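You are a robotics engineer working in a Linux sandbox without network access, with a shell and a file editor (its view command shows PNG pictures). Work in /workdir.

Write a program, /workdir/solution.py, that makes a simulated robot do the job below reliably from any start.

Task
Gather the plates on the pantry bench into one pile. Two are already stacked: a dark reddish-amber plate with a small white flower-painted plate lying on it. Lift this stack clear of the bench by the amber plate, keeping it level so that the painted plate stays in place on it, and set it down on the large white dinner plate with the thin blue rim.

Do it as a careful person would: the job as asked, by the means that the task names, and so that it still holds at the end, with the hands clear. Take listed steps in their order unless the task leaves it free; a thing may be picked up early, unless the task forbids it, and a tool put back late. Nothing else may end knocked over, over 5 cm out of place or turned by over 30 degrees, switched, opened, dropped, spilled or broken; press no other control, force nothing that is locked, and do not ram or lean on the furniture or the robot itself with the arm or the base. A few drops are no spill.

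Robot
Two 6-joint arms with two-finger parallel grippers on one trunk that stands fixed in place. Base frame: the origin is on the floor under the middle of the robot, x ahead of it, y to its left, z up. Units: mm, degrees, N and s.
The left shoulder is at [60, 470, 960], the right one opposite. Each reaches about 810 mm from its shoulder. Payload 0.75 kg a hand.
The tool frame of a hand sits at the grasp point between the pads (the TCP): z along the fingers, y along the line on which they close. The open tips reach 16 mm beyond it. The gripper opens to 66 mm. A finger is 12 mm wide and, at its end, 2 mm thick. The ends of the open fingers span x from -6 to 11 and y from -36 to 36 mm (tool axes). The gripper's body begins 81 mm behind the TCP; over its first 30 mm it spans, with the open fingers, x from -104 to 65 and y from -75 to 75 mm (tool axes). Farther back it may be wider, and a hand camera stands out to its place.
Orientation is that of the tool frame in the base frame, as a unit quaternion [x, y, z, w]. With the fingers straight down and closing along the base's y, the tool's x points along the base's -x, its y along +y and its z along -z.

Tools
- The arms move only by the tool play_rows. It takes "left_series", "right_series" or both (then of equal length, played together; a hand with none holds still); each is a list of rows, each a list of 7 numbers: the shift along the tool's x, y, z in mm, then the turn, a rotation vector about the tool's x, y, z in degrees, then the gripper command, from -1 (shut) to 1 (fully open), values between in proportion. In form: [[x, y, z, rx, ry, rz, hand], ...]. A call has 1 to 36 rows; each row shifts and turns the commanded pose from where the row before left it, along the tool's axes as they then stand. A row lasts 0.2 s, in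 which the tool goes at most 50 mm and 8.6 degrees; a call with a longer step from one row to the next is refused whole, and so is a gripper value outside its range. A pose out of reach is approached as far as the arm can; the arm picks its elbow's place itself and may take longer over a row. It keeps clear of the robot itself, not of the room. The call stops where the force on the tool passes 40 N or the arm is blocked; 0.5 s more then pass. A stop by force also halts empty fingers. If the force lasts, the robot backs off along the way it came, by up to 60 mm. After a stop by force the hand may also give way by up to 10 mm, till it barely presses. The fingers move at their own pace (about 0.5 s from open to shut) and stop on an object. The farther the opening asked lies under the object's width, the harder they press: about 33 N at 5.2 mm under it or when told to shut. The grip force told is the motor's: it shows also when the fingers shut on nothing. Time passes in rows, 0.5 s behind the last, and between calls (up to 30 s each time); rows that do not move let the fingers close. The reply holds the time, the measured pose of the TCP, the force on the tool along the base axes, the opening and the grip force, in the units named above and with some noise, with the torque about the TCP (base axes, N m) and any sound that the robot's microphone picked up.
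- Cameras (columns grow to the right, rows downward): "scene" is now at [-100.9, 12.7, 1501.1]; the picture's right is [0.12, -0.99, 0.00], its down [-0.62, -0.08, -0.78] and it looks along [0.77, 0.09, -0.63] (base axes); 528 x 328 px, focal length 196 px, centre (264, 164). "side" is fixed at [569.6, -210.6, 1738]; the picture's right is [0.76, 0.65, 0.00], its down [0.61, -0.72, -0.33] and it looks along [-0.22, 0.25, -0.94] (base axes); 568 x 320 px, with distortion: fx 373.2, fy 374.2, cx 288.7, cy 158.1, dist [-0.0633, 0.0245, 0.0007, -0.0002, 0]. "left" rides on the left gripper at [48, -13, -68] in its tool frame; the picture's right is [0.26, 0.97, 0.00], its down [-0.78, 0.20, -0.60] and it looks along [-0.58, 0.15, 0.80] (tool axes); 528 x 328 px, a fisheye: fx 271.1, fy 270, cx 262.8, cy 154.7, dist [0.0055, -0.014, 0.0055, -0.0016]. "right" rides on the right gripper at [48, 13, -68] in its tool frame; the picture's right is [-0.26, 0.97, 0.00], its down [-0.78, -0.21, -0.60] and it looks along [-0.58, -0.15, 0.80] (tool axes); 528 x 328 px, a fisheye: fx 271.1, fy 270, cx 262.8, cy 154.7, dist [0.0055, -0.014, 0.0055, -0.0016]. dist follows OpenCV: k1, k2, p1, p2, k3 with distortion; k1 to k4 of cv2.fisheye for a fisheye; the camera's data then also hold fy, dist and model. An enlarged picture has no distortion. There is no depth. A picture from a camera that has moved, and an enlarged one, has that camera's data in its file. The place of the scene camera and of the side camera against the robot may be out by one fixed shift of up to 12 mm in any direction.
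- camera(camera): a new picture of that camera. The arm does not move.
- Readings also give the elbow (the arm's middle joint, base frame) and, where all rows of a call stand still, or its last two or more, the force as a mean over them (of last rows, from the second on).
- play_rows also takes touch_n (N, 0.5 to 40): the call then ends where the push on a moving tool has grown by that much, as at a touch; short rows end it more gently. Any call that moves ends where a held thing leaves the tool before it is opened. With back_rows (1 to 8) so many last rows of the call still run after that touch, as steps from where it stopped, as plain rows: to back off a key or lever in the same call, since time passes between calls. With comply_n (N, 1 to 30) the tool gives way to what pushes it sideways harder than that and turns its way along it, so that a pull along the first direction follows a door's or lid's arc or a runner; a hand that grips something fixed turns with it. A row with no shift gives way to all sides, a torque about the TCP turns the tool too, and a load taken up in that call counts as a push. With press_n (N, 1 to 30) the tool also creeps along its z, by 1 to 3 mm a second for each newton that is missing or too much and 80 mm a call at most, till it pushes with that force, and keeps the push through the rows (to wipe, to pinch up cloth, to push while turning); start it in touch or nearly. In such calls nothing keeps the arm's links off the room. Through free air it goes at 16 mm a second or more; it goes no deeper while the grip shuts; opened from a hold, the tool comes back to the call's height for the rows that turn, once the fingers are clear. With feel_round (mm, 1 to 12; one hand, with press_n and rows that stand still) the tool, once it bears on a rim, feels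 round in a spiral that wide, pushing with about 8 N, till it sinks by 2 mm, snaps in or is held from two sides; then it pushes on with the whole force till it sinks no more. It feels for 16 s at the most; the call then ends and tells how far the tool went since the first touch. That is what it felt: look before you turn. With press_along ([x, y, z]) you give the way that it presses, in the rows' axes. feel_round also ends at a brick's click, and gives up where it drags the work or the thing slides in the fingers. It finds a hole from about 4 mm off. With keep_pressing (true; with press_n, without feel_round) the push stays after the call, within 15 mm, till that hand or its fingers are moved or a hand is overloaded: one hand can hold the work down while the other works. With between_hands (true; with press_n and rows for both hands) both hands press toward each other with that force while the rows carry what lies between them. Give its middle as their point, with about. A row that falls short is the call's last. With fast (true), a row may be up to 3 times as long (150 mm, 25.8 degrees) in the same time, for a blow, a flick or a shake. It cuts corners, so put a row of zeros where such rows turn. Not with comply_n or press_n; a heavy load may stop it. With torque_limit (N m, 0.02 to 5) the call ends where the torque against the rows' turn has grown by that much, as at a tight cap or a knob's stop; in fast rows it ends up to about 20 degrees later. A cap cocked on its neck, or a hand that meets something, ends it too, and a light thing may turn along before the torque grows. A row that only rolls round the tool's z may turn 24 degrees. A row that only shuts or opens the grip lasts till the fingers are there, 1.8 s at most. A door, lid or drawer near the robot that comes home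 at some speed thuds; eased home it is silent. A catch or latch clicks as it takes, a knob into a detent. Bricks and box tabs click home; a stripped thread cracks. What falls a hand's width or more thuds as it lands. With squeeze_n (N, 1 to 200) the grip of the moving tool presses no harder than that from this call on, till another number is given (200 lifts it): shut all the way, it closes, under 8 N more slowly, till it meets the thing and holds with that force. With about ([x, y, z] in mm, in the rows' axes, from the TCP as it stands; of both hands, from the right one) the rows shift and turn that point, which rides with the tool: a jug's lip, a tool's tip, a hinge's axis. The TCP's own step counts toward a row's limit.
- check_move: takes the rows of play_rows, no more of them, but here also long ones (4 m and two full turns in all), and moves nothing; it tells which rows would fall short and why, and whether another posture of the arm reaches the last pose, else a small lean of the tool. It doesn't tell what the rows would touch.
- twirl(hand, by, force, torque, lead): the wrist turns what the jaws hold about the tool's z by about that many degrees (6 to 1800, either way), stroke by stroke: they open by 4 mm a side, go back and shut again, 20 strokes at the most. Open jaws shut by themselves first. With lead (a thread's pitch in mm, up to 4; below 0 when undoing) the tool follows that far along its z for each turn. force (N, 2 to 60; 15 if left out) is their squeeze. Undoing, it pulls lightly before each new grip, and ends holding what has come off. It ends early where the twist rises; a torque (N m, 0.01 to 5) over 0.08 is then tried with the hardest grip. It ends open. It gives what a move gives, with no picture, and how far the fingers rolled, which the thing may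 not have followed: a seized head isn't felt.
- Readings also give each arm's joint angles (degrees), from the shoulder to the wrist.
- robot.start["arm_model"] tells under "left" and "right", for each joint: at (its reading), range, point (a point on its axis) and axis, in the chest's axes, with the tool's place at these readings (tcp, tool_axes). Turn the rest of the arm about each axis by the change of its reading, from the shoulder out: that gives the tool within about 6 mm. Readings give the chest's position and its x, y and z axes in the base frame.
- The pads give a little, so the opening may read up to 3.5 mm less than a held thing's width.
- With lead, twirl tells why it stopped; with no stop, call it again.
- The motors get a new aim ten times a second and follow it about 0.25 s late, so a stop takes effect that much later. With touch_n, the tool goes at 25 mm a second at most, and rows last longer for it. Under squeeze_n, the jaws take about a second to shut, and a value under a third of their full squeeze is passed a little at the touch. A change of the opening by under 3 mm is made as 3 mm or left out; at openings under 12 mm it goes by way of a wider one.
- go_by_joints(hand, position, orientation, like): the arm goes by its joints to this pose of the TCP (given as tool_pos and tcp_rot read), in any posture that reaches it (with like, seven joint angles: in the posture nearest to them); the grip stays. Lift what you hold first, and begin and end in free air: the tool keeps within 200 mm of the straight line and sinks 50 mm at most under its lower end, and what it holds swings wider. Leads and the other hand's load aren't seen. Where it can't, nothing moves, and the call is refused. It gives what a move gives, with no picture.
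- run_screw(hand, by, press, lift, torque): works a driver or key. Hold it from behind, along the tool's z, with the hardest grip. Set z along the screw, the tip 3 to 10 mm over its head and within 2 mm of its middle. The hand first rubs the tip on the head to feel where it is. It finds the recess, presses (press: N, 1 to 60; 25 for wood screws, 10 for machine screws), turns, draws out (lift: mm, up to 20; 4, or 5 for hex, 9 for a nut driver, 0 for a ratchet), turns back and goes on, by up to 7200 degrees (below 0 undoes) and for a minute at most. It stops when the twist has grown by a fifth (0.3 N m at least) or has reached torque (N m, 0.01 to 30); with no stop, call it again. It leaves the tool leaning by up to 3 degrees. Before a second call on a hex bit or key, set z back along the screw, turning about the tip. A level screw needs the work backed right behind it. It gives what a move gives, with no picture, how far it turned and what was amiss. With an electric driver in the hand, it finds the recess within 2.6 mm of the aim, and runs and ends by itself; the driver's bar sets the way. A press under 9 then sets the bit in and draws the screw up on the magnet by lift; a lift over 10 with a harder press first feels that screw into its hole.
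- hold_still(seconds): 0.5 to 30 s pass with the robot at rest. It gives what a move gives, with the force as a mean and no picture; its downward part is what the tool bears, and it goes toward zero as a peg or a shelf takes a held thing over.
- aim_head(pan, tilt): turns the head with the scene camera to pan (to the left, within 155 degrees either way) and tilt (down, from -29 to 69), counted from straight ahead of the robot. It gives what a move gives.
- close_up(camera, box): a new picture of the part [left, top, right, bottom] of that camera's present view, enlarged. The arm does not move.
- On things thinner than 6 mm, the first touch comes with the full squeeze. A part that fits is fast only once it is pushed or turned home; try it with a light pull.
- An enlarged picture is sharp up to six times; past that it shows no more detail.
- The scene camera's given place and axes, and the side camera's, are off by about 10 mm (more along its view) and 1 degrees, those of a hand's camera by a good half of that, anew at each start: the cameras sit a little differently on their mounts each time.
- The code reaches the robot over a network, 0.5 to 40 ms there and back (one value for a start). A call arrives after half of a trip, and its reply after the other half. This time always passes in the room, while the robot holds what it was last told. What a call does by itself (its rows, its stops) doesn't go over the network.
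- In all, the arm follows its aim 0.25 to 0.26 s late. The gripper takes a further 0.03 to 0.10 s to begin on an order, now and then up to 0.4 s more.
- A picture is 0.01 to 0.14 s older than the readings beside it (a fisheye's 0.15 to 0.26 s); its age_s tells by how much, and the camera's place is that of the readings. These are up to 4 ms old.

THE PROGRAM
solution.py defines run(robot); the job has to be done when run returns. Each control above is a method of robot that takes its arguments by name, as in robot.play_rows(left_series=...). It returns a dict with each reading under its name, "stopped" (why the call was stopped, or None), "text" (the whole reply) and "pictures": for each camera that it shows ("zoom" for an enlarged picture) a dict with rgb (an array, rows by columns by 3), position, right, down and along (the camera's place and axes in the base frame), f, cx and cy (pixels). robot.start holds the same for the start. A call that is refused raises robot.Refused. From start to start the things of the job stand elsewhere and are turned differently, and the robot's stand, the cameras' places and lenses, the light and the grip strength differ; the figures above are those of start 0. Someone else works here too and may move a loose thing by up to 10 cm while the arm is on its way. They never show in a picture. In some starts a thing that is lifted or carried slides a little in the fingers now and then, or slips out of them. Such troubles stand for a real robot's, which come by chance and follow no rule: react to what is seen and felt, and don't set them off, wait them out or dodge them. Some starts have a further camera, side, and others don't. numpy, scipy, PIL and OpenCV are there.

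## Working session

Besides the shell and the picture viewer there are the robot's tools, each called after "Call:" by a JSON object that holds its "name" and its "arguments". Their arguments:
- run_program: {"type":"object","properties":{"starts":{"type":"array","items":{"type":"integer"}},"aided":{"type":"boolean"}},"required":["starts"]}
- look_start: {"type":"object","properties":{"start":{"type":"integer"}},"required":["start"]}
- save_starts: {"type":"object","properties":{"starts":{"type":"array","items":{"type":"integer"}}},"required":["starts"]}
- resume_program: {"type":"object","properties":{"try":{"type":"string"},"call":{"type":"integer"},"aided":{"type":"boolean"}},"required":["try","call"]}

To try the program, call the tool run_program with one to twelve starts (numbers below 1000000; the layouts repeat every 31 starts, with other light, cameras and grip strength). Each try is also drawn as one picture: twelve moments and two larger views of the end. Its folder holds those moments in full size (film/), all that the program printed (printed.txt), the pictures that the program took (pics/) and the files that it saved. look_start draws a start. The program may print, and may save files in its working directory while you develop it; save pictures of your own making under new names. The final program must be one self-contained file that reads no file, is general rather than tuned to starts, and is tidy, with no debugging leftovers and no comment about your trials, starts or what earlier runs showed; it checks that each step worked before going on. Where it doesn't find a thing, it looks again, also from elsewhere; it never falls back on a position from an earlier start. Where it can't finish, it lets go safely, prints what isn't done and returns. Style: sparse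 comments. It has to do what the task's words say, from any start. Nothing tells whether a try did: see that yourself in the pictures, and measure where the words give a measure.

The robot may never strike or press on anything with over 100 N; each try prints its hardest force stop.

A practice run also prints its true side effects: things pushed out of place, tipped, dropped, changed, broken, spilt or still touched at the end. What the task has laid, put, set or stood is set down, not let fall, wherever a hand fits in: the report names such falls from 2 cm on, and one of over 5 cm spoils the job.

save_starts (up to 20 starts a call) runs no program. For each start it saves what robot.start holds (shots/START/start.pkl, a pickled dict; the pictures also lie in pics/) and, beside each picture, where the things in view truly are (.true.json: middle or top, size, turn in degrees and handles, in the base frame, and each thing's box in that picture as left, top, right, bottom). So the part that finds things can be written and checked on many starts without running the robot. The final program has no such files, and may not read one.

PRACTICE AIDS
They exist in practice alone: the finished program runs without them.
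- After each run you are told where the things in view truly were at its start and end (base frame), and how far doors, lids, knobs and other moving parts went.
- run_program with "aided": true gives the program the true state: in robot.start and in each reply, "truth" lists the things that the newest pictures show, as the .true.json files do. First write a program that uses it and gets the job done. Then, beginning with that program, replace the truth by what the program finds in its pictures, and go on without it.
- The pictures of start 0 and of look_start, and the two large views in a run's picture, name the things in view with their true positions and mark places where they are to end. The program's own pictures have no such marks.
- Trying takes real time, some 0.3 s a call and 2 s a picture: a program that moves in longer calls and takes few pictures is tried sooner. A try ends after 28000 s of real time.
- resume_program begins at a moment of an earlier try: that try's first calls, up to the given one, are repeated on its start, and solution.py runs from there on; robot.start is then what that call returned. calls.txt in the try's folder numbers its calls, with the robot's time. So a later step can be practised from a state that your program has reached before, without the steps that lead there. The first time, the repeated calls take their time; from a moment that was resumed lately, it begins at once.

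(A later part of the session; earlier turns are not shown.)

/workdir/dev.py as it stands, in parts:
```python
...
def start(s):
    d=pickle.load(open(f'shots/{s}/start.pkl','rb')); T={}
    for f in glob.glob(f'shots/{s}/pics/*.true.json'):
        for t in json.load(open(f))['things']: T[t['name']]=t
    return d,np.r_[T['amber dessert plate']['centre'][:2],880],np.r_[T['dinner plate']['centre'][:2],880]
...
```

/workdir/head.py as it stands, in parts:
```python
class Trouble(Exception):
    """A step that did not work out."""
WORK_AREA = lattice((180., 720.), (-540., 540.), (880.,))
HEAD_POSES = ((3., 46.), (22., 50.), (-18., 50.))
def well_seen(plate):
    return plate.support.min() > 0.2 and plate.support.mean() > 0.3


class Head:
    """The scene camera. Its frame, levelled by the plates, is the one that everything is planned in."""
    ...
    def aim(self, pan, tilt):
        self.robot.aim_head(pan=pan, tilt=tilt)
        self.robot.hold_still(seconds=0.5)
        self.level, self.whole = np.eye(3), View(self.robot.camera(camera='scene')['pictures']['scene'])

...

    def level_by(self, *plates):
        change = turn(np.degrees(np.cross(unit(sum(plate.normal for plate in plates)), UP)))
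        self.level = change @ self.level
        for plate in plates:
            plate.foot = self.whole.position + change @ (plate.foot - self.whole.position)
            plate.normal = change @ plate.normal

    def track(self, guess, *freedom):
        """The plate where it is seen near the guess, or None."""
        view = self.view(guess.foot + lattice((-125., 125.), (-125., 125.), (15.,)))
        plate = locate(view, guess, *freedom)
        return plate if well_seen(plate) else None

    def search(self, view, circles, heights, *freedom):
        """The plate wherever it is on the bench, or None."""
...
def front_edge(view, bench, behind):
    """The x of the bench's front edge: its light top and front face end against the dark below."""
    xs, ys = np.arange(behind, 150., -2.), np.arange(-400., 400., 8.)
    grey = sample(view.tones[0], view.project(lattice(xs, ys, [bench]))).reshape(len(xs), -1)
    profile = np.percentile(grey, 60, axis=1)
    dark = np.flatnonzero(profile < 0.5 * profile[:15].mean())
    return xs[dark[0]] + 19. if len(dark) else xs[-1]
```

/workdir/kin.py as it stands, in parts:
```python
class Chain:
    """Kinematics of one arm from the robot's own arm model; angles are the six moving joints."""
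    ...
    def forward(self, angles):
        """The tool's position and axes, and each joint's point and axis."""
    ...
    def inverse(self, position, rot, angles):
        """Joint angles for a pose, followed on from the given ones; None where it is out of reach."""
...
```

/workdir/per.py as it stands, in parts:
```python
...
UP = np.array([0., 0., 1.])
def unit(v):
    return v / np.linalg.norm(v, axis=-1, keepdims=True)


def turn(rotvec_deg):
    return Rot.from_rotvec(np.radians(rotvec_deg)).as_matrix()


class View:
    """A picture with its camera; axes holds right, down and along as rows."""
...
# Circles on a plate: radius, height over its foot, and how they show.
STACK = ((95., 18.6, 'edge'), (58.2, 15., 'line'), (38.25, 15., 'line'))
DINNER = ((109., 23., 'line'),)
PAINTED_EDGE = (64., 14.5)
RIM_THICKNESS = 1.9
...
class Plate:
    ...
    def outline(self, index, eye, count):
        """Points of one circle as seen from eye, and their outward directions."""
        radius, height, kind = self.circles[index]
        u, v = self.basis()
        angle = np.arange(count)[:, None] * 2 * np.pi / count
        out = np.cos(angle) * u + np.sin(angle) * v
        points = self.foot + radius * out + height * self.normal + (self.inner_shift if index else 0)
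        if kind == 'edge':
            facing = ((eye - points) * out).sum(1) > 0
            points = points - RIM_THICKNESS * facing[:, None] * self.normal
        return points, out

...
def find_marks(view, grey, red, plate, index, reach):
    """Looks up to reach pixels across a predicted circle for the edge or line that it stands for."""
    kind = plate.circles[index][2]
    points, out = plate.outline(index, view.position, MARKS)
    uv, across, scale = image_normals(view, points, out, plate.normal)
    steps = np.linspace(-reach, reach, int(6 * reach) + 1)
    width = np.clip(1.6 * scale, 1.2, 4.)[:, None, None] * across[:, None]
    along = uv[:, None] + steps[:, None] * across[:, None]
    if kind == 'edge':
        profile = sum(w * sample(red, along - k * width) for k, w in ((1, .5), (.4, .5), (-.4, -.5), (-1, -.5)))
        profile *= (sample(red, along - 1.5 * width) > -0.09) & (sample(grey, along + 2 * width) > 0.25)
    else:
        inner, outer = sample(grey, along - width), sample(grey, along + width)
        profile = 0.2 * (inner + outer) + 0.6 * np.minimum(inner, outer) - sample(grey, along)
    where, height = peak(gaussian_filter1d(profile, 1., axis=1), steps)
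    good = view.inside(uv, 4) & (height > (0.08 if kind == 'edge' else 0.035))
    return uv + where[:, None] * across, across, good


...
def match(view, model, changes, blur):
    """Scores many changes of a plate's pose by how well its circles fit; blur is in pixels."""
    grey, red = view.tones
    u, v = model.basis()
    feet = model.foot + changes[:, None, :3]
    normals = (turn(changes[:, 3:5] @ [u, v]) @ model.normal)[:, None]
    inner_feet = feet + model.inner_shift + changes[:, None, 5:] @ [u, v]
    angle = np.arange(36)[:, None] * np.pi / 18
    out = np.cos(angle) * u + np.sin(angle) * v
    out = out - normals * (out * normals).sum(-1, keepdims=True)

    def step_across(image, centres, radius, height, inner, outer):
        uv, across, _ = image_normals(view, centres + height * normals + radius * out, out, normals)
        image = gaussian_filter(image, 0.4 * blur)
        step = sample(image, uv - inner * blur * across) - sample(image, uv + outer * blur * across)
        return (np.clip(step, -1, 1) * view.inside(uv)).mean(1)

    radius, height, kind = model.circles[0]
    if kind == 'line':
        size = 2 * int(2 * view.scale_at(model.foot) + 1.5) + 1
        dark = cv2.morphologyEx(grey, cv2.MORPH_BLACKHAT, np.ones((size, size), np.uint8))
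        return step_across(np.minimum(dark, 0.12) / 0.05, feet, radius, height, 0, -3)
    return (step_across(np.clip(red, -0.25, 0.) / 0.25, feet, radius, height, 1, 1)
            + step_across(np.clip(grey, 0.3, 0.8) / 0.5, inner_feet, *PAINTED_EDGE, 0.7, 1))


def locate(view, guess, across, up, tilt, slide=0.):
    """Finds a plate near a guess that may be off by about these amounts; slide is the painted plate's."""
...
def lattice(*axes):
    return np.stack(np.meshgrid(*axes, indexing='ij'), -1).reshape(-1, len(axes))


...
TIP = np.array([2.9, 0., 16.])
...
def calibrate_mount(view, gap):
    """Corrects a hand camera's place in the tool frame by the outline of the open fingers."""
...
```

```bash
cd /workdir; python3 - <<'E'
s=open('per.py').read()
s=s.replace("""STACK = ((95., 18.6, 'edge'), (58.2, 15., 'line'), (38.25, 15., 'line'))
DINNER = ((109., 23., 'line'),)
PAINTED_EDGE = (64., 14.5)""","""STACK = ((94.3, 18.5, 'edge'), (57.8, 14.9, 'line'), (38., 14.9, 'line'))
DINNER = ((108.5, 19., 'band'),)
PAINTED_EDGE = (63.5, 14.4)""")
s=s.replace("width = np.clip(1.6 * scale, 1.2, 4.)","width = np.clip((2.6 if kind == 'band' else 1.6) * scale, 1.2, 4.5)")
s=s.replace("    if kind == 'line':\n        size","    if kind == 'band':\n        size")
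open('per.py','w').write(s)
E
cat > arm.py <<'E'


SIDES = {'left': 1, 'right': -1}
LEVEL_HAND = np.array([70., 20., 120., 80., -60., 0.])  # posture with the hand on its side, camera inward
# Per joint, in degrees: how far the command must lead for friction, and for weight.
FRICTION = np.array([0.25, 0.9, 0.6, 0.35, 0.35, 0.55])
DROOP = np.array([0., -1., -0.5, -0.35, 0., 0.])
# How far the joints (degrees) and the arm's stand (mm) may be from where they are read, and how fast that drifts.
ERROR = np.array([1.5, 2., 2., 3., 3., 3., 12., 12., 12.])
DRIFT = np.array([0.1, 0.2, 0.2, 0.5, 0.5, 0.5, 0.5, 0.5, 0.5])
SHUT, WIDE = 0., 66.


def read_pose(reply, hand):
    return np.array(reply[f'{hand}_tool_pos'], float), Rot.from_quat(reply[f'{hand}_tcp_rot']).as_matrix()


def tip_of(pose):
    return pose[0] + pose[1] @ TIP


def offset(pose, goal):
    """How far the fingertips are from the goal's (mm), and the turn to it about the tool's axes (degrees)."""
    return tip_of(goal) - tip_of(pose), Rot.from_matrix(pose[1].T @ goal[1]).as_rotvec(degrees=True)


def path_to(pose, goal, mm, degrees):
    """Poses on the straight way to the goal, in steps of at most this size."""
    shift, rotvec = offset(pose, goal)
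    count = int(max(np.linalg.norm(shift) / mm, np.linalg.norm(rotvec) / degrees)) + 1
    rots = [pose[1] @ turn(rotvec * k / count) for k in range(1, count + 1)]
    return [(tip_of(pose) + shift * k / count - rot @ TIP, rot) for k, rot in enumerate(rots, 1)]


def rows_through(pose, poses, gap):
    rows = []
    for goal in poses:
        for step in path_to(pose, goal, 40., 7.):
            row = [*pose[1].T @ (step[0] - pose[0]), *offset(pose, step)[1], 2 * gap / WIDE - 1]
            rows.append([float(x) for x in row])
            pose = step
    return rows


class Arm:
    """Moves one hand by where it truly is: what pictures tell about its joints' errors is kept here."""

    def __init__(self, robot, hand):
        self.robot, self.hand, self.side = robot, hand, SIDES[hand]
        self.chain = Chain(robot.start, hand)
        self.errors, self.covariance = np.zeros(9), np.diag(ERROR ** 2)
        self.friction, self.droop = FRICTION.copy(), DROOP.copy()
        self.grip, self.mount, self.mount_match = WIDE, None, 0.
        self.take(robot.start)
        self.command = self.reading
        self.calibrate(robot.start['pictures'][hand])

    def take(self, reply):
        self.reading = read_pose(reply, self.hand)
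        self.angles = np.array(reply[f'{self.hand}_joint angles'], float)[self.chain.moving]
        self.gap = reply[f'{self.hand}_finger_gap']

    def pose(self, errors=None):
        errors = self.errors if errors is None else errors
        position, rot = self.chain.forward(self.angles + errors[:6])[:2]
        return position + errors[6:], rot

    def solve(self, pose, angles):
        """The joint readings at which the hand truly has this pose, or None."""
        found = self.chain.inverse(pose[0] - self.errors[6:], pose[1], angles + self.errors[:6])
        return None if found is None else found - self.errors[:6]

    def joint_path(self, poses, angles):
        path = []
        for pose in poses:
            angles = self.solve(pose, angles)
            if angles is None:
                raise Trouble('a pose is out of reach')
            path.append(angles)
        return np.array(path)

    def play(self, poses):
        rows = rows_through(self.command, poses, self.grip)
        self.command = poses[-1]
        for first in range(0, len(rows), 36):
            self.accept(self.robot.play_rows(**{f'{self.hand}_series': rows[first:first + 36]}))

    def accept(self, reply):
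        self.take(reply)
        if reply['stopped']:
            self.command = self.reading
            raise Trouble(f'the {self.hand} arm was stopped: {reply["stopped"]}')

    def follow(self, path):
        """Leads the joints along a path against their friction, then eases off so that they stay put."""
        ways = np.sign(np.diff(path, axis=0, prepend=[self.angles])) * (np.abs(path - self.angles).max(0) > 0.12)
        commands = list(path + self.droop + ways * self.friction)
        commands += [commands[-1], commands[-1], path[-1] + self.droop]
        self.play([self.chain.forward(angles)[:2] for angles in commands])
        miss = (path[-1] - self.angles).clip(-1, 1) * np.abs(ways[-1])
        self.droop = DROOP + (self.droop + 0.55 * miss - DROOP).clip(-2, 2)
        self.friction = (self.friction + 0.2 * miss * ways[-1]).clip(0.5 * FRICTION, 1.6 * FRICTION)

    def is_at(self, goal, tolerance):
        shift, rotvec = offset(self.pose(), goal)
        return np.linalg.norm(shift) < tolerance and np.linalg.norm(rotvec) < 0.6 * tolerance

    def move(self, goal, gap=None, step=10., tolerance=2.):
        self.grip = self.grip if gap is None else gap
        path = self.joint_path(path_to(self.pose(), goal, step, step / 4), self.angles)
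        self.follow(path)
        for _ in range(4):
            if self.is_at(goal, tolerance):
                break
            self.follow(path[-1:])

    def swing_to(self, goal):
        """Goes by the joints into the level-handed posture; only high over the bench."""
        angles = self.joint_path([goal], LEVEL_HAND)[0]
        like = np.zeros(self.chain.count)
        like[self.chain.moving] = angles
        self.command = position, rot = self.chain.forward(angles)[:2]
        self.accept(self.robot.go_by_joints(hand=self.hand, position=position.tolist(), like=like.tolist(),
                                            orientation=Rot.from_matrix(rot).as_quat().tolist()))

    def calibrate(self, pic):
        """Finds the camera's place on the hand if it isn't well known yet; returns its axes in the tool frame."""
        position, rot = self.reading
        view = View(pic)
        view.position, view.axes = rot.T @ (view.position - position), view.axes @ rot
        if self.mount_match < 0.85 and self.gap > 15:
            mount, matched = calibrate_mount(view, self.gap)
            if matched >= self.mount_match:
                self.mount, self.mount_match = mount, matched
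        return view.axes

    def view(self):
        self.take(self.robot.hold_still(seconds=0.5))
        pic = self.robot.camera(camera=self.hand)['pictures'][self.hand]
        axes = self.calibrate(pic)
        position, rot = self.pose()
        return View(pic, position + rot @ self.mount, axes @ rot.T)

    def doubt(self, factor):
        self.covariance = self.covariance + np.diag((factor * DRIFT) ** 2)

    def correct(self, apparent, actual):
        """Updates the errors so that a plate, placed as it appears from the hand, falls on the actual one."""
        position, rot = self.pose()
        foot, normal = rot.T @ (apparent.foot - position), rot.T @ apparent.normal
        self.doubt(1.)
        root = np.linalg.cholesky(self.covariance)

        def residuals(x):
            p, r = self.pose(self.errors + root @ x)
            near_rim = [f - 85 * unit(flatten(r[:, 2], n)) for f, n in
                        ((p + r @ foot, r @ normal), (actual.foot, actual.normal))]
            return np.r_[(near_rim[0] - near_rim[1]) / 0.6, np.degrees(r @ normal - actual.normal) / 0.6, x]

        fit = least_squares(residuals, np.zeros(9))
        self.errors = self.errors + root @ fit.x
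        self.covariance = root @ np.linalg.inv(fit.jac.T @ fit.jac) @ root.T
E
python3 - <<'E'
s=open('/workdir/per.py').read()
s=s.replace('''def turn(rotvec_deg):''','''def flatten(v, normal):
    return v - normal * (v * normal).sum(-1, keepdims=True)


def turn(rotvec_deg):''')
s=s.replace('''    out = np.cos(angle) * u + np.sin(angle) * v
    out = out - normals * (out * normals).sum(-1, keepdims=True)
''','''    out = flatten(np.cos(angle) * u + np.sin(angle) * v, normals)
''')
open('/workdir/per.py','w').write(s)
E
cat > job.py <<'E'


# The pinch on the amber plate's rim: the hand's pitch at which the plate hangs level, and the tips' height on it.
LEVEL_PITCH, RIM_HEIGHT = 11., 13.5
RELEASE_PITCH = 38.
FOOT_RADIUS = 57.
CARRY_HEIGHT = 38.
DINNER_TOP = ((0., 77., 84., 115., 118.), (7.6, 7.6, 15., 22., 22.))
WELL_HEIGHT = DINNER_TOP[1][0]


def direction(heading):
    return np.array([np.cos(np.radians(heading)), np.sin(np.radians(heading)), 0.])


def hand_pose(plate, side, heading, pitch, radius, height):
    """The pose with upright jaws that point at a plate's middle, the tips at this radius and height."""
    ahead = unit(flatten(direction(heading), plate.normal))
    cos, sin = np.cos(np.radians(pitch)), np.sin(np.radians(pitch))
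    z, y = cos * ahead - sin * plate.normal, -side * (sin * ahead + cos * plate.normal)
    rot = np.column_stack([np.cross(y, z), y, z])
    return plate.foot - radius * ahead + height * plate.normal - rot @ TIP, rot


def hand_underside(side, gap):
    """Points on the lower finger and the gripper's body, in the tool frame."""
    back = np.arange(0., 66., 3.)
    finger = [np.column_stack([TIP[0] + sign * (4 + 0.2 * back), gap / 2 + 2 + 0.424 * back, TIP[2] - back])
              for sign in (-1, 1)]
    body = lattice((-35., 35.), (75.,), np.arange(-111., -70., 4.)), lattice((-104.,), (25.,), (-130., -60.))
    return np.vstack([*finger, *body]) * [1, side, 1]


def flat_distance(a, b):
    return np.linalg.norm((a - b)[..., :2], axis=-1)


class Job:
    def __init__(self, robot):
        self.robot, self.head = robot, Head(robot)
        self.arms = [Arm(robot, hand) for hand in SIDES]
        self.arm = self.stack = self.dinner = self.origin = None
        self.bench = self.edge = self.heading = self.radius = None

    def park(self, arms):
        for arm in arms:
            rot = arm.reading[1]
            arm.play(path_to(arm.command, (np.array([270., 430. * arm.side, 1170.]), rot), 25., 5.))

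    def survey(self):
        """Finds both plates and the bench's height and edge, turning the head if need be."""
        for pan, tilt in HEAD_POSES:
            self.head.aim(pan, tilt)
            view = self.head.view(WORK_AREA)
            stack = self.head.search(view, STACK, (850., 900.), 12., 18., 4., 2.)
            dinner = stack and self.head.search(view, DINNER, (stack.foot[2],), 8., 8., 1.)
            if dinner:
                break
        else:
            raise Trouble('the plates were not found')
        apart = flat_distance(stack.foot, dinner.foot) > 190
        self.edge = front_edge(view, dinner.foot[2], min(stack.foot[0], dinner.foot[0]))
        self.head.level_by(stack if apart else dinner, stack, dinner)
        self.bench = (stack if apart else dinner).foot[2]
        self.stack, self.dinner = stack, Plate(DINNER, [*dinner.foot[:2], self.bench])
        self.see_dinner()

    def see_stack(self, guess, across=10., up=3., tilt=2.):
        self.stack = (self.head.track(guess, across, up, tilt, 1.)
                      or self.head.search(self.head.view(WORK_AREA), STACK, (self.bench + 10,), 12., 18., 6., 3.))
        if not self.stack:
            self.stack = guess
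            raise Trouble('the stack is out of sight')

    def see_dinner(self):
        dinner = (self.head.track(self.dinner, 6., 0., 0.)
                  or self.head.search(self.head.view(WORK_AREA), DINNER, (self.bench,), 8., 0., 0.))
        if not dinner:
            raise Trouble('the dinner plate is out of sight')
        moved, self.dinner = flat_distance(dinner.foot, self.dinner.foot), dinner
        return moved

    def sight(self, across=3., tilt=1.5):
        """Measures the stack with both cameras and corrects the hand's pose by it."""
        before = self.stack.foot
        self.see_stack(self.stack)
        if flat_distance(self.stack.foot, before) > 25:
            raise Trouble('the stack has been moved')
        view = self.arm.view()
        for wider in (1., 2.):
            apparent = locate(view, self.stack, wider * across, wider * across, wider * tilt)
            if well_seen(apparent):
                return self.arm.correct(apparent, self.stack)
        raise Trouble('the hand camera does not see the stack')

    def held_stack(self):
        """Where the stack should be while it hangs in the pinch."""
        pose = self.arm.pose()
        back = turn([self.arm.side * LEVEL_PITCH, 0., 0.])
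        _, down, ahead = (pose[1] @ back).T
        normal = -self.arm.side * down
        return Plate(STACK, tip_of(pose) + self.radius * ahead - RIM_HEIGHT * normal, normal, self.stack.inner_shift)

    def holds(self):
        return self.arm.grip == SHUT and 1.8 < self.arm.gap < 14

    def check_hold(self):
        if not self.holds():
            raise Trouble('the amber plate is not between the fingers')

    def sight_held(self):
        self.check_hold()
        expected = self.held_stack()
        self.see_stack(expected, 8., 8., 4.)
        if np.linalg.norm(self.stack.foot - expected.foot) > 45:
            raise Trouble('the stack is not where the hand holds it')
        self.arm.doubt(2.)
        self.arm.correct(expected, self.stack)

    def ground(self, points):
        """The height of whatever lies under these points."""
        radius = flat_distance(points, self.dinner.foot)
        around = np.where(points[..., 0] > self.edge - 6, 0., -48.)
        return self.bench + np.where(radius < DINNER_TOP[0][-1], np.interp(radius, *DINNER_TOP), around)

    def room(self, pose, gap=3.5, arm=None):
        points = pose[0] + hand_underside((arm or self.arm).side, gap) @ pose[1].T
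        return (points[:, 2] - self.ground(points)).min()

    def stance(self, plate, pitch, radius, height, swerve=0.):
        return hand_pose(plate, self.arm.side, self.heading + swerve, pitch, radius, height)

    def pinch(self, plate, pitch, lift=0., margin=3.):
        """The lowest clear pose that holds the rim of a plate resting so, with that side lifted by at least lift."""
        height = np.interp(pitch, (22., 38.), (RIM_HEIGHT, RIM_HEIGHT - 3))
        near_foot = plate.foot - FOOT_RADIUS * direction(self.heading)
        lift = max(lift, (self.ground(near_foot) - plate.foot[2]) * (self.radius + FOOT_RADIUS) / (2 * FOOT_RADIUS))
        lift += max(0., margin - self.room(self.stance(plate, pitch, self.radius, height + lift)))
        return self.stance(plate, pitch, self.radius, height + lift)

    def carrying(self, place, height=CARRY_HEIGHT):
        plate = Plate(STACK, [*place[:2], self.bench + height])
        lift = max(0., 6. - self.room(self.stance(plate, LEVEL_PITCH, self.radius, RIM_HEIGHT)))
        return self.stance(plate, LEVEL_PITCH, self.radius, RIM_HEIGHT + lift)

    def best_heading(self, arm, plate):
        """The heading that leaves the joints room and comes most squarely over the bench's edge, with its merit."""
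        choices = []
        for heading in arm.side * np.arange(-45., 21., 5.):
            poses = [hand_pose(plate, arm.side, heading, *stance) for stance in
                     ((35., 170., 100.), (38., 76., 14.), (LEVEL_PITCH, 76., 55.), (LEVEL_PITCH, 126., 55.))]
            try:
                path = arm.joint_path(poses, LEVEL_HAND)
            except Trouble:
                continue
            low, high = arm.chain.limits.T
            spare = min((path - low).min(), (high - path).min(), -path[:, 4].max() - 10, 22.)
            choices.append((spare - 0.3 * abs(heading), heading))
        return max(choices, default=(-np.inf, 0.))

    def choose_arm(self):
        merits = [min(self.best_heading(arm, plate)[0] for plate in (self.stack, self.dinner)) for arm in self.arms]
        if max(merits) == -np.inf:
            raise Trouble('neither arm reaches both plates')
        self.arm = self.arms[0] if merits[0] > min(merits[1], 4.) else self.arms[1]

    def reach(self, pitch, radius, height, gap=None):
        """Goes to a stance at the stack and looks, till the hand is seen to be there."""
        for _ in range(4):
            self.arm.move(self.stance(self.stack, pitch, radius, height), gap, step=6., tolerance=1.5)
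            self.sight()
            if self.arm.is_at(self.stance(self.stack, pitch, radius, height), 3.):
                return
        if not self.arm.is_at(self.stance(self.stack, pitch, radius, height), 6.):
            raise Trouble('the fingers do not get to the rim')

    def grasp(self):
        """Slips the lower finger under the rim, from the front, and pinches it."""
        arm, swerve = self.arm, -10. * self.arm.side
        self.heading = self.best_heading(arm, self.stack)[1]
        arm.swing_to(self.stance(self.stack, 35., 170., 200., swerve))
        arm.doubt(6.)
        arm.move(self.stance(self.stack, 35., 170., 110., swerve), WIDE, step=20., tolerance=6.)
        self.sight(20., 4.)
        arm.move(self.stance(self.stack, 35., 135., 55., swerve / 3), 22., step=15., tolerance=3.)
        self.sight(5., 2.)
        pitch = next((p for p in range(27, 40, 2) if self.room(self.stance(self.stack, p, 76., 12.), 8.) > 4), 40)
        self.radius = np.interp(pitch, (27., 40.), (74., 78.))
        arm.move(self.stance(self.stack, pitch, 116., 30.))
        self.sight()
        self.reach(pitch, 112., 16.)
        arm.move(self.stance(self.stack, pitch, 96., 15.5), step=6., tolerance=1.5)
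        self.reach(pitch, self.radius + 2, 15.)
        arm.move(self.pinch(self.stack, pitch), SHUT)
        self.check_hold()
        self.origin = self.stack
        return pitch

    def lift(self, pitch):
        """Draws the stack toward the edge if the hand needs that room, then levels the hand while raising it."""
        rest, back = self.stack, -direction(self.heading)
        while (self.room(self.stance(rest, LEVEL_PITCH + 4, self.radius, RIM_HEIGHT + 12)) < -4
               and rest.foot[0] > self.edge + 120 and flat_distance(rest.foot + 5 * back, self.dinner.foot) > 220):
            rest = Plate(STACK, rest.foot + 5 * back, rest.normal, rest.inner_shift)
        if rest is not self.stack:
            self.arm.move(self.pinch(rest, pitch), step=6.)
            self.check_hold()
            self.stack = self.origin = rest
            self.sight()
        for pitch in [*np.arange(pitch - 6, 21., -6.), 19., 15.]:
            self.arm.move(self.pinch(self.stack, pitch, 2.), step=6., tolerance=2.5)
            self.check_hold()
        self.arm.move(self.pinch(self.stack, LEVEL_PITCH, 22.), step=6., tolerance=2.5)
        self.arm.doubt(4.)
        self.sight_held()
        self.carry(self.origin.foot)
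        if self.stack.foot[2] < self.bench + 20:
            raise Trouble('the stack did not come clear of the bench')

    def carry(self, place):
        for goal in path_to(self.carrying(self.stack.foot), self.carrying(place), 90., 12.):
            self.arm.move(goal, step=10., tolerance=3.)
            self.sight_held()

    def landing(self):
        """Where the stack's far side first meets the dinner plate: short of its middle, to give the hand room."""
        for short in np.arange(22., 56., 3.):
            plate = Plate(STACK, self.dinner.foot + WELL_HEIGHT * UP - short * direction(self.heading))
            if self.room(self.stance(plate, LEVEL_PITCH + 5, self.radius, RIM_HEIGHT + 15)) > -2:
                break
        return plate

    def deliver(self):
        for _ in range(4):
            self.heading = self.best_heading(self.arm, self.dinner)[1]
            self.carry(self.landing().foot)
            if self.see_dinner() < 6:
                break
        else:
            raise Trouble('the dinner plate does not stay in place')
        self.lower(self.landing())
        for _ in range(3):
            self.sight(4., 2.)
            if self.see_dinner() > 40:
                raise Trouble('the dinner plate has been moved')
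            middle = Plate(STACK, self.dinner.foot + WELL_HEIGHT * UP)
            if flat_distance(self.stack.foot, middle.foot) < 5:
                break
            self.radius = flat_distance(tip_of(self.arm.pose()), self.stack.foot)
            for foot in np.linspace(self.stack.foot, middle.foot, 4)[1:]:
                rest = Plate(STACK, [*foot[:2], middle.foot[2]], UP, self.stack.inner_shift)
                self.arm.move(self.pinch(rest, RELEASE_PITCH, margin=1.5), step=5.)
            self.stack = rest

    def lower(self, rest):
        """Lets the far side of the stack down on its rest, and then the near side by tipping the hand."""
        self.arm.move(self.pinch(rest, LEVEL_PITCH, 18.), step=6.)
        self.sight_held()
        for pitch in (14., 17., 21., 27., 33., RELEASE_PITCH):
            self.arm.move(self.pinch(rest, pitch, 3., margin=2.), step=6., tolerance=2.5)
            self.check_hold()
        self.stack = Plate(STACK, rest.foot, rest.normal, self.stack.inner_shift)
        self.see_stack(self.stack, 10., 6., 5.)
        self.arm.doubt(4.)

    def withdraw(self):
        """Opens a little, draws the fingers out from under the rim and lifts the hand away."""
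        arm = self.arm
        position, rot = arm.pose()
        back = -unit(flatten(rot[:, 2], UP))
        if arm.grip == SHUT:
            position = position - arm.side * rot[:, 1] * (16. - arm.gap) / 2
            arm.move((position, rot), 16., tolerance=3.)
        for distance in (15., 45.):
            arm.move((position + distance * (back + 0.36 * UP), rot), step=5., tolerance=3.)
        arm.move((position + 70 * back + 190 * UP, rot), step=20., tolerance=8.)

    def is_done(self):
        return (flat_distance(self.stack.foot, self.dinner.foot) < 20 and self.stack.normal[2] > np.cos(np.radians(4))
                and self.stack.foot[2] < self.bench + WELL_HEIGHT + 6)


def run(robot):
    job = Job(robot)
    job.park(job.arms)
    job.survey()
    job.choose_arm()
    job.lift(job.grasp())
    job.deliver()
    job.withdraw()
    job.see_stack(job.stack)
    job.see_dinner()
    print('done', job.is_done(), job.stack.foot - job.dinner.foot, job.stack.inner_shift)
E
python3 - <<'E'
s=open('/workdir/head.py').read()
s=s.replace('''    def level_by(self, *plates):
        change = turn(np.degrees(np.cross(unit(sum(plate.normal for plate in plates)), UP)))''','''    def level_by(self, flat, *plates):
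        change = turn(np.degrees(np.cross(flat.normal, UP)))''')
open('/workdir/head.py','w').write(s)
E
cat > hook.py <<'E'


# ---- development hook
np.set_printoptions(precision=1, suppress=True, linewidth=220)
_LOG = []; _TR = {}; _ST = {'tilt': 0, 'calls': 0, 'top': 0, 'F': 0}
def _say(*a): _LOG.append(' '.join(str(x) for x in a))
class _Spy:
    def __init__(s, r): s._r = r; s.start = r.start; s.Refused = r.Refused
    def __getattr__(s, name):
        def call(**kw):
            r = getattr(s._r, name)(**kw); _ST['calls'] += 1
            if 't' in r: _ST['t'] = r['t']
            for t in r.get('truth', []): _TR[t['name']] = t
            a = _TR.get('amber dessert plate')
            if a: _ST['tilt'] = max(_ST['tilt'], a['tilt']); _ST['top'] = max(_ST['top'], a['foot_top_z'][0])
            if name == 'play_rows':
                h = 'left' if 'left_series' in kw else 'right'; _ST['force'] = r[h + '_force']
                if r['stopped']: _say('STOP', r['text'][:400])
                if 'sound' in r['text'] or 'thud' in r['text']: _say('SOUND', r['text'][-200:])
            return r
        return call
def _tr():
    a = _TR.get('amber dessert plate')
    return '' if not a else f"T{a['centre']} {a['tilt']} {a['foot_top_z'][0]}"
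def _wrap(cls, name, after):
    f = getattr(cls, name)
    def g(self, *a, **k):
        c = _ST['calls']; r = f(self, *a, **k); after(self, r, _ST['calls'] - c, *a, **k); return r
    setattr(cls, name, g)
def _moved(arm, r, n, goal, *a, **k):
    d, rv = offset(arm.pose(), goal)
    _say(f"{_ST['calls']:4d} move x{n} goal", tip_of(goal), 'p%.0f' % -np.degrees(np.arcsin(goal[1][2, 2])), 'miss', d, rv, 'gap', arm.gap, 'F', _ST['force'], 'droop', arm.droop, _tr())
_wrap(Arm, 'move', _moved)
_correct = Arm.correct
def _corr(arm, apparent, actual):
    before = arm.pose(); tip = tip_of(before) - apparent.foot; h = tip @ apparent.normal
    _correct(arm, apparent, actual); d, rv = offset(before, arm.pose())
    _say(f"{_ST['calls']:4d}   LOOK r%.1f h%.1f p%.1f" % (np.linalg.norm(flatten(tip, apparent.normal)), h, -np.degrees(np.arcsin(before[1][:, 2] @ apparent.normal))), 'fix', d, rv, 'sup', np.round(apparent.support, 2).tolist(), np.round(actual.support, 2).tolist(), 'stack', actual.foot, np.degrees(actual.normal[:2]), actual.inner_shift[:2], 'err', arm.errors, _tr())
    if actual.foot[2] > 0: _ST['seen_tilt'] = max(_ST.get('seen_tilt', 0), float(np.degrees(np.arccos(actual.normal[2])).round(1)))
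Arm.correct = _corr
for _n in ('survey', 'grasp', 'lift', 'deliver', 'lower', 'withdraw'):
    _wrap(Job, _n, lambda j, r, n, *a, _n=_n, **k: _say('==', _n, r, 'heading', j.heading, 'edge', j.edge, 'bench', j.bench, 'stack', j.stack.foot, 'dinner', j.dinner.foot, np.round(j.dinner.support, 2).tolist(), j.arm and (j.arm.hand, j.arm.mount_match, j.arm.friction.round(2).tolist())))
_init = Trouble.__init__
def _ti(self, *a): _init(self, *a); (a[0] != 'a pose is out of reach') and _say('TROUBLE', *a)
Trouble.__init__ = _ti
_run = run
def run(robot):
    import traceback
    try: _run(_Spy(robot))
    except Exception: _say(traceback.format_exc()); print(traceback.format_exc()[-300:])
    open('log.txt', 'w').write('\n'.join(_LOG) + '\n')
    print({k: v for k, v in _ST.items() if k not in ('force', 'F')})
E
cat > build.sh <<'E'
#!/bin/bash
cd /workdir
if [ "$1" = dev ]; then cat per.py kin.py head.py arm.py job.py hook.py > solution.py; else cat per.py kin.py head.py arm.py job.py > solution.py; fi
python3 -c "exec(open('solution.py').read())" && wc -l solution.py
E
chmod +x build.sh; ./build.sh dev; cat > /tmp/t.py <<'E'
exec(open('dev.py').read()); exec(open('solution.py').read())
class R: pass
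r=R(); r.start=start(1)[0]
j=Job(r); j.radius=76; j.stack=Plate(STACK,[400,24,880])
for arm in j.arms:
    j.arm=arm; goal=hand_pose(j.stack,arm.side,-10,11,76,13.5); arm.angles=arm.solve(goal,LEVEL_HAND); h=j.held_stack(); print(h.foot,h.normal,arm.mount_match)
E
python3 /tmp/t.py
```

```text
854 solution.py
[400.  24. 880.] [-0.  0.  1.] 0.65625
[400.  24. 880.] [-0. -0.  1.] 0.3125
```

```bash
cd /workdir; python3 - <<'E'
s=open('job.py').read()
s=s.replace('''    def stance(self, plate, pitch, radius, height, swerve=0.):
        return hand_pose(plate, self.arm.side, self.heading + swerve, pitch, radius, height)
''','''    def stance(self, plate, pitch, radius, height, swerve=0.):
        """A pose at a plate; swerve turns the hand about its tips so that its camera sees more of the plate."""
        pose = hand_pose(plate, self.arm.side, self.heading, pitch, radius, height)
        rot = turn(-self.arm.side * swerve * UP) @ pose[1]
        return tip_of(pose) - rot @ TIP, rot
''')
s=s.replace("arm, swerve = self.arm, -10. * self.arm.side","arm, swerve = self.arm, 10.")
open('job.py','w').write(s)
E
./build.sh dev
```

```text
857 solution.py
```

Call:
{"name": "run_program", "arguments": {"starts": [1], "aided": true}}

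```text
start 1: the program ran to its end; ended at 106 s after 81 calls; force stops 1, the hardest at 40 N; side effects: amber plate is still touched; picture: runs/008_start1/film.png
truly, at the start (base frame, mm): amber dessert plate middle [400.0, 24.0, 891.0], turned 90.0 degrees; dinner plate middle [410.0, 270.0, 892.0], turned -81.0 degrees; painted plate middle [400.0, 24.0, 891.0], turned 90.0 degrees; beaker of coffee beans middle [420.0, -286.0, 923.0], turned -90.0 degrees; clay wine jug middle [400.0, 482.0, 945.0], turned -90.0 degrees; coffee mill crank middle [593.0, -300.0, 1022.0], turned to 0.0 degrees (shut 0.0, open 360.0)
truly, at the end (base frame, mm): amber dessert plate middle [403.0, 279.0, 897.0], turned 92.0 degrees; dinner plate middle [410.0, 270.0, 892.0], turned -81.0 degrees; painted plate middle [404.0, 279.0, 898.0], turned 92.0 degrees; clay wine jug middle [400.0, 482.0, 945.0], turned -90.0 degrees; lid middle [400.0, -600.0, 1004.0], turned -90.0 degrees; screw jar of lentils middle [400.0, -600.0, 944.0], turned -90.0 degrees; beaker of coffee beans middle [420.0, -286.0, 923.0], turned -90.0 degrees; lid middle [400.0, -750.0, 1004.0], turned -90.0 degrees; coffee mill crank middle [593.0, -300.0, 1022.0], turned to 0.0 degrees (shut 0.0, open 360.0); meat mincer crank middle [593.0, 550.0, 1022.0], turned to 0.0 degrees (shut 0.0, open 360.0); screw jar of chickpeas middle [400.0, -750.0, 944.0], turned -90.0 degrees; burger press ram middle [730.0, 200.0, 1045.0], slid to 0.0 (shut 0.0, open 85.0)
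truly, parts that move: coffee mill crank turns from 0 (shut) to 360 (open) degrees: 0 at the start, 0 to 0 on the way, 0 at the end; meat mincer crank turns from 0 (shut) to 360 (open) degrees: 0 at the start, 0 to 0 on the way, 0 at the end; burger press ram slides from 0 (shut) to 85 (open) mm: 0 at the start, 0 to 0 on the way, 0 at the end
line 439, in accept
    raise Trouble(f'the {self.hand} arm was stopped: {reply["stopped"]}')
<run_path>.Trouble: the left arm was stopped: stopped in row 3 (left hand): the force on the tool passed its limit at 40 N (the readings are from after the stop); the commanded pose is now the measured one

{'tilt': 7, 'calls': 81, 'top': 925.0, 't': 106.4, 'seen_tilt': 6.0}
```

```bash
cd /workdir; ls runs/008_start1; sed 's/\[ */[/g; s/  */ /g' runs/008_start1/log.txt | cut -c1-260
```

```text
calls.txt
film
film.png
log.txt
pics
printed.txt
solution.py
== survey None heading None edge 287.9706727434876 bench 875.804871478015 stack [405.3 24.4 875.8] dinner [417.7 270.5 875.8] [0.98] None
 11 move x1 goal [235.3 24.4 985.8] p35 miss [-0.1 0.6 -2.1] [-0.2 -0.1 0.3] gap 66.0 F [1.3, 4.8, -1.8] droop [-0. -0.9 -0.4 -0.3 0. -0.1] T[400.0, 24.0, 891.0] 0 880.0
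 14 LOOK r163.1 h90.7 p41.3 fix [8.9 28.9 -21.6] [-6.3 -5.5 -5.2] sup [0.52, 0.52, 0.52] [0.83, 0.87, 1.0] stack [405.2 24.4 875.9] [0. -0.] [0.1 0.1] err [-1.7 -0.1 0.8 7.5 -1.8 2.1 8.7 5.1 0.3] T[400.0, 24.0, 891.0] 0 880.0
 15 move x1 goal [270.2 24.4 930.9] p35 miss [-0.6 1.1 2. ] [-0. -0.2 0.4] gap 22.1 F [1.7, 0.7, -2.3] droop [0. -1.1 -0.4 -0.1 -0.2 -0.4] T[400.0, 24.0, 891.0] 0 880.0
 18 LOOK r133.8 h53.8 p35.3 fix [0.5 0.8 0.6] [-0.1 0.1 0.2] sup [0.48, 0.65, 0.87] [0.85, 0.87, 1.0] stack [405.2 24.4 875.8] [0. -0.] [0.1 0.1] err [-1.8 -0.3 0.9 7.6 -1.6 1.8 8.9 5.6 0.2] T[400.0, 24.0, 891.0] 0 880.0
 20 move x2 goal [289.2 24.4 905.8] p27 miss [0.9 0.4 -0.8] [-0. -0.1 -0.1] gap 22.1 F [-0.4, -3.8, 0.0] droop [0. -1. -0.3 -0.2 -0.1 -0.3] T[400.0, 24.0, 891.0] 0 880.0
 23 LOOK r116.3 h31.1 p27.2 fix [-0.2 0.5 0.1] [-0.1 0.2 0.1] sup [0.42, 0.45, 0.73] [0.88, 1.0, 1.0] stack [405.2 24.4 875.8] [0. -0.] [0.1 0.1] err [-1.8 -0.5 1.1 7.6 -1.4 1.7 8.9 5.8 0.5] T[400.0, 24.0, 891.0] 0 880.0
 25 move x2 goal [293.2 24.4 891.8] p27 miss [0.6 0.4 0.2] [-0.2 0. 0.1] gap 22.1 F [0.2, -6.4, 0.0] droop [0.1 -1.2 -0.3 -0.3 -0.1 -0.1] T[400.0, 24.0, 891.0] 0 880.0
 28 LOOK r113.0 h16.3 p27.1 fix [-0.2 -0.1 0.9] [-0.1 0.1 -0.1] sup [0.35, 0.4, 0.68] [0.89, 1.0, 1.0] stack [405.2 24.4 875.8] [0. -0.] [0.1 0.1] err [-1.8 -0.6 1.3 7.6 -1.3 1.7 8.9 5.8 0.8] T[400.0, 24.0, 891.0] 0 880.0
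 30 move x2 goal [309.2 24.4 891.3] p27 miss [0.7 -0.6 0.6] [0.1 0.1 0.3] gap 22.1 F [0.5, -4.3, -0.3] droop [0. -1.1 -0.3 -0.2 -0.2 -0.1] T[400.0, 24.0, 891.0] 0 880.0
 32 move x2 goal [329.2 24.4 890.8] p27 miss [0.1 -0.4 1. ] [0.2 0.1 -0.2] gap 22.1 F [1.9, -8.1, -2.5] droop [0.1 -1.2 -0.4 -0.3 -0.2 -0.1] T[400.0, 24.0, 891.0] 0 880.0
 35 LOOK r75.1 h13.3 p27.2 fix [0.8 0. -0.6] [0.1 -0.2 0.1] sup [0.43, 0.32, 0.79] [0.84, 0.88, 1.0] stack [405.2 24.4 875.8] [0. -0.] [0.2 0.1] err [-1.8 -0.4 0.9 7.6 -1.5 1.5 8.8 6.3 0.5] T[400.0, 24.0, 891.0] 0 880.0
 37 move x2 goal [331.2 24.4 888.4] p27 miss [-0.2 0.3 -1.6] [-0.3 -0.1 0. ] gap 6.0 F [-1.7, 4.6, -0.1] droop [-0.1 -1.2 -0.4 -0.3 0.1 -0.1] T[402.0, 23.0, 891.0] 0 880.0
== grasp 27 heading 0.0 edge 287.9706727434876 bench 875.804871478015 stack [405.2 24.4 875.8] dinner [417.7 270.5 875.8] [0.98] ('left', np.float64(0.6875), [0.25, 0.9, 0.65, 0.2, 0.35, 0.53])
 38 move x1 goal [331.2 24.4 891.3] p19 miss [-0.4 -0.1 -0.4] [-0.2 0. -0. ] gap 4.1 F [-0.4, -6.7, -1.4] droop [-0. -1.2 -0.3 -0.2 0.1 -0.1] T[402.0, 23.0, 892.0] 1 879.0
 39 move x1 goal [331.2 24.4 891.3] p15 miss [1.3 -1.2 0.8] [0.1 -0. 0. ] gap 3.8 F [-1.2, 12.3, 0.9] droop [-0.1 -1.1 -0.5 -0.3 0.1 -0.2] T[400.0, 25.0, 891.0] 0 880.0
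 44 move x5 goal [331.2 24.4 911.3] p11 miss [-0.1 0. 1.4] [-0.1 -0. -0.2] gap 5.8 F [-0.9, -8.9, -6.1] droop [0.1 -1.8 -0.4 -0.7 -0.3 -0.2] T[402.0, 25.0, 901.0] 6 880.0
 45 LOOK r74.0 h13.5 p11.0 fix [2.1 1.3 -3.1] [-5.2 0.4 -0.4] sup [] [0.89, 1.0, 1.0] stack [405.9 25. 885.7] [5.9 0.1] [0.6 0.1] err [-2.5 -2. 0.8 11.4 2.5 -0.8 10.4 8.6 3. ] T[402.0, 25.0, 901.0] 6 880.0
 46 move x1 goal [331.2 24.4 927.3] p11 miss [1.8 0.2 0.4] [0. -0.2 -0.2] gap 5.8 F [-0.6, 2.9, -4.8] droop [-0.1 -1.8 -0.5 -0.7 -0.3 -0.2] T[397.0, 23.0, 929.0] 1 916.0
 47 LOOK r74.0 h13.5 p11.0 fix [-1. -0.7 1. ] [-0.4 0. -0.2] sup [] [0.89, 1.0, 1.0] stack [402.3 23.2 913.5] [0.7 0. ] [0.7 0.1] err [-2.4 -2.3 0.7 11.9 2.8 -1.1 10.2 8.7 3. ] T[397.0, 23.0, 929.0] 1 916.0
== lift None heading 0.0 edge 287.9706727434876 bench 875.804871478015 stack [402.3 23.2 913.5] dinner [417.7 270.5 875.8] [0.98] ('left', np.float64(0.6875), [0.25, 1.09, 0.57, 0.36, 0.46, 0.5])
 48 move x1 goal [326.1 105.7 927.3] p11 miss [-2. 0.1 0.6] [0.1 -0.2 0.4] gap 5.8 F [1.3, -4.4, -7.8] droop [0.1 -1.8 -0.5 -0.6 -0.5 -0.5] T[396.0, 99.0, 930.0] 1 917.0
 49 LOOK r74.0 h13.5 p11.0 fix [-0.1 -5. 1.6] [-0. 0.9 -0. ] sup [] [0.81, 1.0, 1.0] stack [401.9 99.2 914.4] [0.3 0.6] [0.8 0. ] err [-2.4 -2.2 0.3 11.3 3.3 -1.3 10.4 8.9 4.2] T[396.0, 99.0, 930.0] 1 917.0
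 51 move x2 goal [323.9 188.1 927.3] p11 miss [0.2 0.5 0.8] [0.4 -0.1 -0.3] gap 5.8 F [0.0, 2.7, -8.5] droop [0.1 -1.3 -0.4 -0.5 -0.5 -0.1] T[391.0, 182.0, 929.0] 1 916.0
 52 LOOK r74.0 h13.5 p11.0 fix [0.5 -3.6 1.3] [-0.1 0.7 0. ] sup [] [0.89, 1.0, 1.0] stack [398.1 182.8 913.6] [0.6 -0.2] [0.7 0.1] err [-2.2 -2. -0. 10.8 3.7 -1.3 11.6 9.4 5.9] T[391.0, 182.0, 929.0] 1 916.0
 53 move x1 goal [321.7 270.5 927.3] p11 miss [0.7 0.7 -2.8] [-0.5 -0.4 0.8] gap 5.5 F [-2.8, 1.0, -3.5] droop [0. -1.2 -0.5 -0.3 -0.3 -0.6] T[393.0, 264.0, 934.0] 1 921.0
 54 LOOK r74.0 h13.5 p11.0 fix [5.3 -3.3 0. ] [0.6 0.8 0.5] sup [] [0.76, 1.0, 1.0] stack [401. 264.7 918.1] [-1.2 0.5] [0.9 0. ] err [-1.1 -2.2 -0.6 11.1 3.1 -2.4 20.3 12.8 1.8] T[393.0, 264.0, 934.0] 1 921.0
 57 move x2 goal [321.6 270.5 914.9] p11 miss [-0.1 0.6 -0.7] [0. -0.1 -0.2] gap 5.5 F [-1.6, 1.6, -10.6] droop [-0.3 -1.3 -0.5 -0.5 -0.3 -0.5] T[389.0, 269.0, 918.0] 0 906.0
 58 LOOK r74.0 h13.5 p11.0 fix [0.7 -0.1 0.2] [0.1 0.2 0.2] sup [] [0.56, 1.0, 1.0] stack [396.5 269.4 902.4] [-0.1 -0.4] [0.4 -0.4] err [-1.1 -2.2 -0.6 10.9 3. -2.5 20.9 13.1 1.6] T[389.0, 269.0, 918.0] 0 906.0
 59 move x1 goal [321.6 270.5 906.5] p14 miss [-1.3 0.7 -0.8] [0.1 -0.1 -0.1] gap 5.5 F [-2.2, -0.4, -7.7] droop [-0.1 -1.2 -0.5 -0.4 -0.4 -0.3] T[390.0, 270.0, 904.0] 4 887.0
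 60 move x1 goal [321.6 270.5 905.4] p17 miss [-1. 0.2 -1.5] [-0.1 -0. 0.2] gap 5.3 F [-0.6, 4.6, -7.2] droop [0. -1. -0.5 -0.2 -0.4 -0.2] T[390.0, 273.0, 901.0] 5 881.0
 62 move x2 goal [321.6 270.5 904. ] p21 miss [1. -0.4 -0.3] [0. 0.1 -0.1] gap 4.3 F [0.7, 5.3, -3.2] droop [0. -0.8 -0.3 -0.3 -0.5 0.1] T[390.0, 275.0, 900.0] 4 881.0
 64 move x2 goal [321.6 270.5 901.8] p27 miss [-0.3 1.2 -2.1] [-0.6 -0.2 -0.1] gap 4.3 F [-0.3, -6.1, -5.5] droop [-0.2 -0.8 -0.1 -0.2 0.1 -0.1] T[393.0, 276.0, 899.0] 4 881.0
 69 move x5 goal [321.6 270.5 900. ] p33 miss [-0.8 1.7 -2.7] [-0.5 -0.4 0.3] gap 5.8 F [0.5, -9.4, 4.2] droop [-0.1 -0.1 0.1 0.8 0.3 -0.4] T[394.0, 278.0, 898.0] 3 882.0
 74 move x5 goal [321.6 270.5 899. ] p38 miss [-0.5 2.7 -3.9] [-0.6 -0.6 0.4] gap 7.2 F [0.0, -6.5, 18.1] droop [-0.8 1. 0.7 1.6 0.5 -0.6] T[394.0, 278.0, 900.0] 0 888.0
== lower None heading 0.0 edge 287.9706727434876 bench 875.804871478015 stack [401. 277.8 884.8] dinner [417.6 270.5 875.8] [0.89] ('left', np.float64(0.6875), [0.39, 1.04, 0.54, 0.56, 0.55, 0.3])
 78 LOOK r81.8 h15.4 p34.0 fix [-1.6 19. -3.4] [2.8 -0.5 2.6] sup [0.28, 0.52, 0.73] [0.56, 0.93, 1.0] stack [401.1 277.8 884.8] [-0.6 -0.2] [1.4 0.1] err [-0.6 -3.8 3.5 6.9 1. -0.5 20.5 13.1 -2.9] T[394.0, 278.0, 900.0] 0 888.0
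STOP t: 106.4
left_tool_pos: [309.0, 242.9, 923.0]
left_tcp_rot: [-0.593, 0.646, -0.338, 0.341]
left_force: [0.5, 3.0, -0.2]
left_wrist_torque: [-0.15, -0.07, -0.11]
left_finger_gap: 7.4
left_finger_force: 26.9
left_joint angles: [69.9, -2.8, 0.0, 143.4, 96.9, -51.7, 38.9]
left_elbow: [74.8, 427.9, 1263.1]
right_tool_pos: [268.5, -436.0, 1168.0]
right_tcp_rot: [-0.002, 1.0, 0.004, -0.004]
right_force: 
TROUBLE the left arm was stopped: stopped in row 3 (left hand): the force on the tool passed its limit at 40 N (the readings are from after the stop); the commanded pose is now the measured one
Traceback (most recent call last):
 File "solution.py", line 854, in run
 try: _run(_Spy(robot))
 ~~~~^^^^^^^^^^^^^
 File "solution.py", line 801, in run
 job.deliver()
 ~~~~~~~~~~~^^
 File "solution.py", line 833, in g
 c = _ST['calls']; r = f(self, *a, **k); after(self, r, _ST['calls'] - c, *a, **k); return r
 ~^^^^^^^^^^^^^^^
 File "solution.py", line 764, in deliver
 self.arm.move(self.pinch(rest, RELEASE_PITCH, margin=1.5), step=5.)
 ~~~~~~~~~~~~~^^^^^^^^^^^^^^^^^^^^^^^^^^^^^^^^^^^^^^^^^^^^^^^^^^^^^^
 File "solution.py", line 833, in g
 c = _ST['calls']; r = f(self, *a, **k); after(self, r, _ST['calls'] - c, *a, **k); return r
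 ~^^^^^^^^^^^^^^^
 File "solution.py", line 462, in move
 self.follow(path[-1:])
 ~~~~~~~~~~~^^^^^^^^^^^
 File "solution.py", line 446, in follow
 self.play([self.chain.forward(angles)[:2] for angles in commands])
 ~~~~~~~~~^^^^^^^^^^^^^^^^^^^^^^^^^^^^^^^^^^^^^^^^^^^^^^^^^^^^^^^^^
 File "solution.py", line 433, in play
 self.accept(self.robot.play_rows(**{f'{self.hand}_series': rows[first:first + 36]}))
 ~~~~~~~~~~~^^^^^^^^^^^^^^^^^^^^^^^^^^^^^^^^^^^^^^^^^^^^^^^^^^^^^^^^^^^^^^^^^^^^^^^^^
 File "solution.py", line 439, in accept
 raise Trouble(f'the {self.hand} arm was stopped: {reply["stopped"]}')
<run_path>.Trouble: the left arm was stopped: stopped in row 3 (left hand): the force on the tool passed its limit at 40 N (the readings are from after the stop); the commanded pose is now the measured one
```

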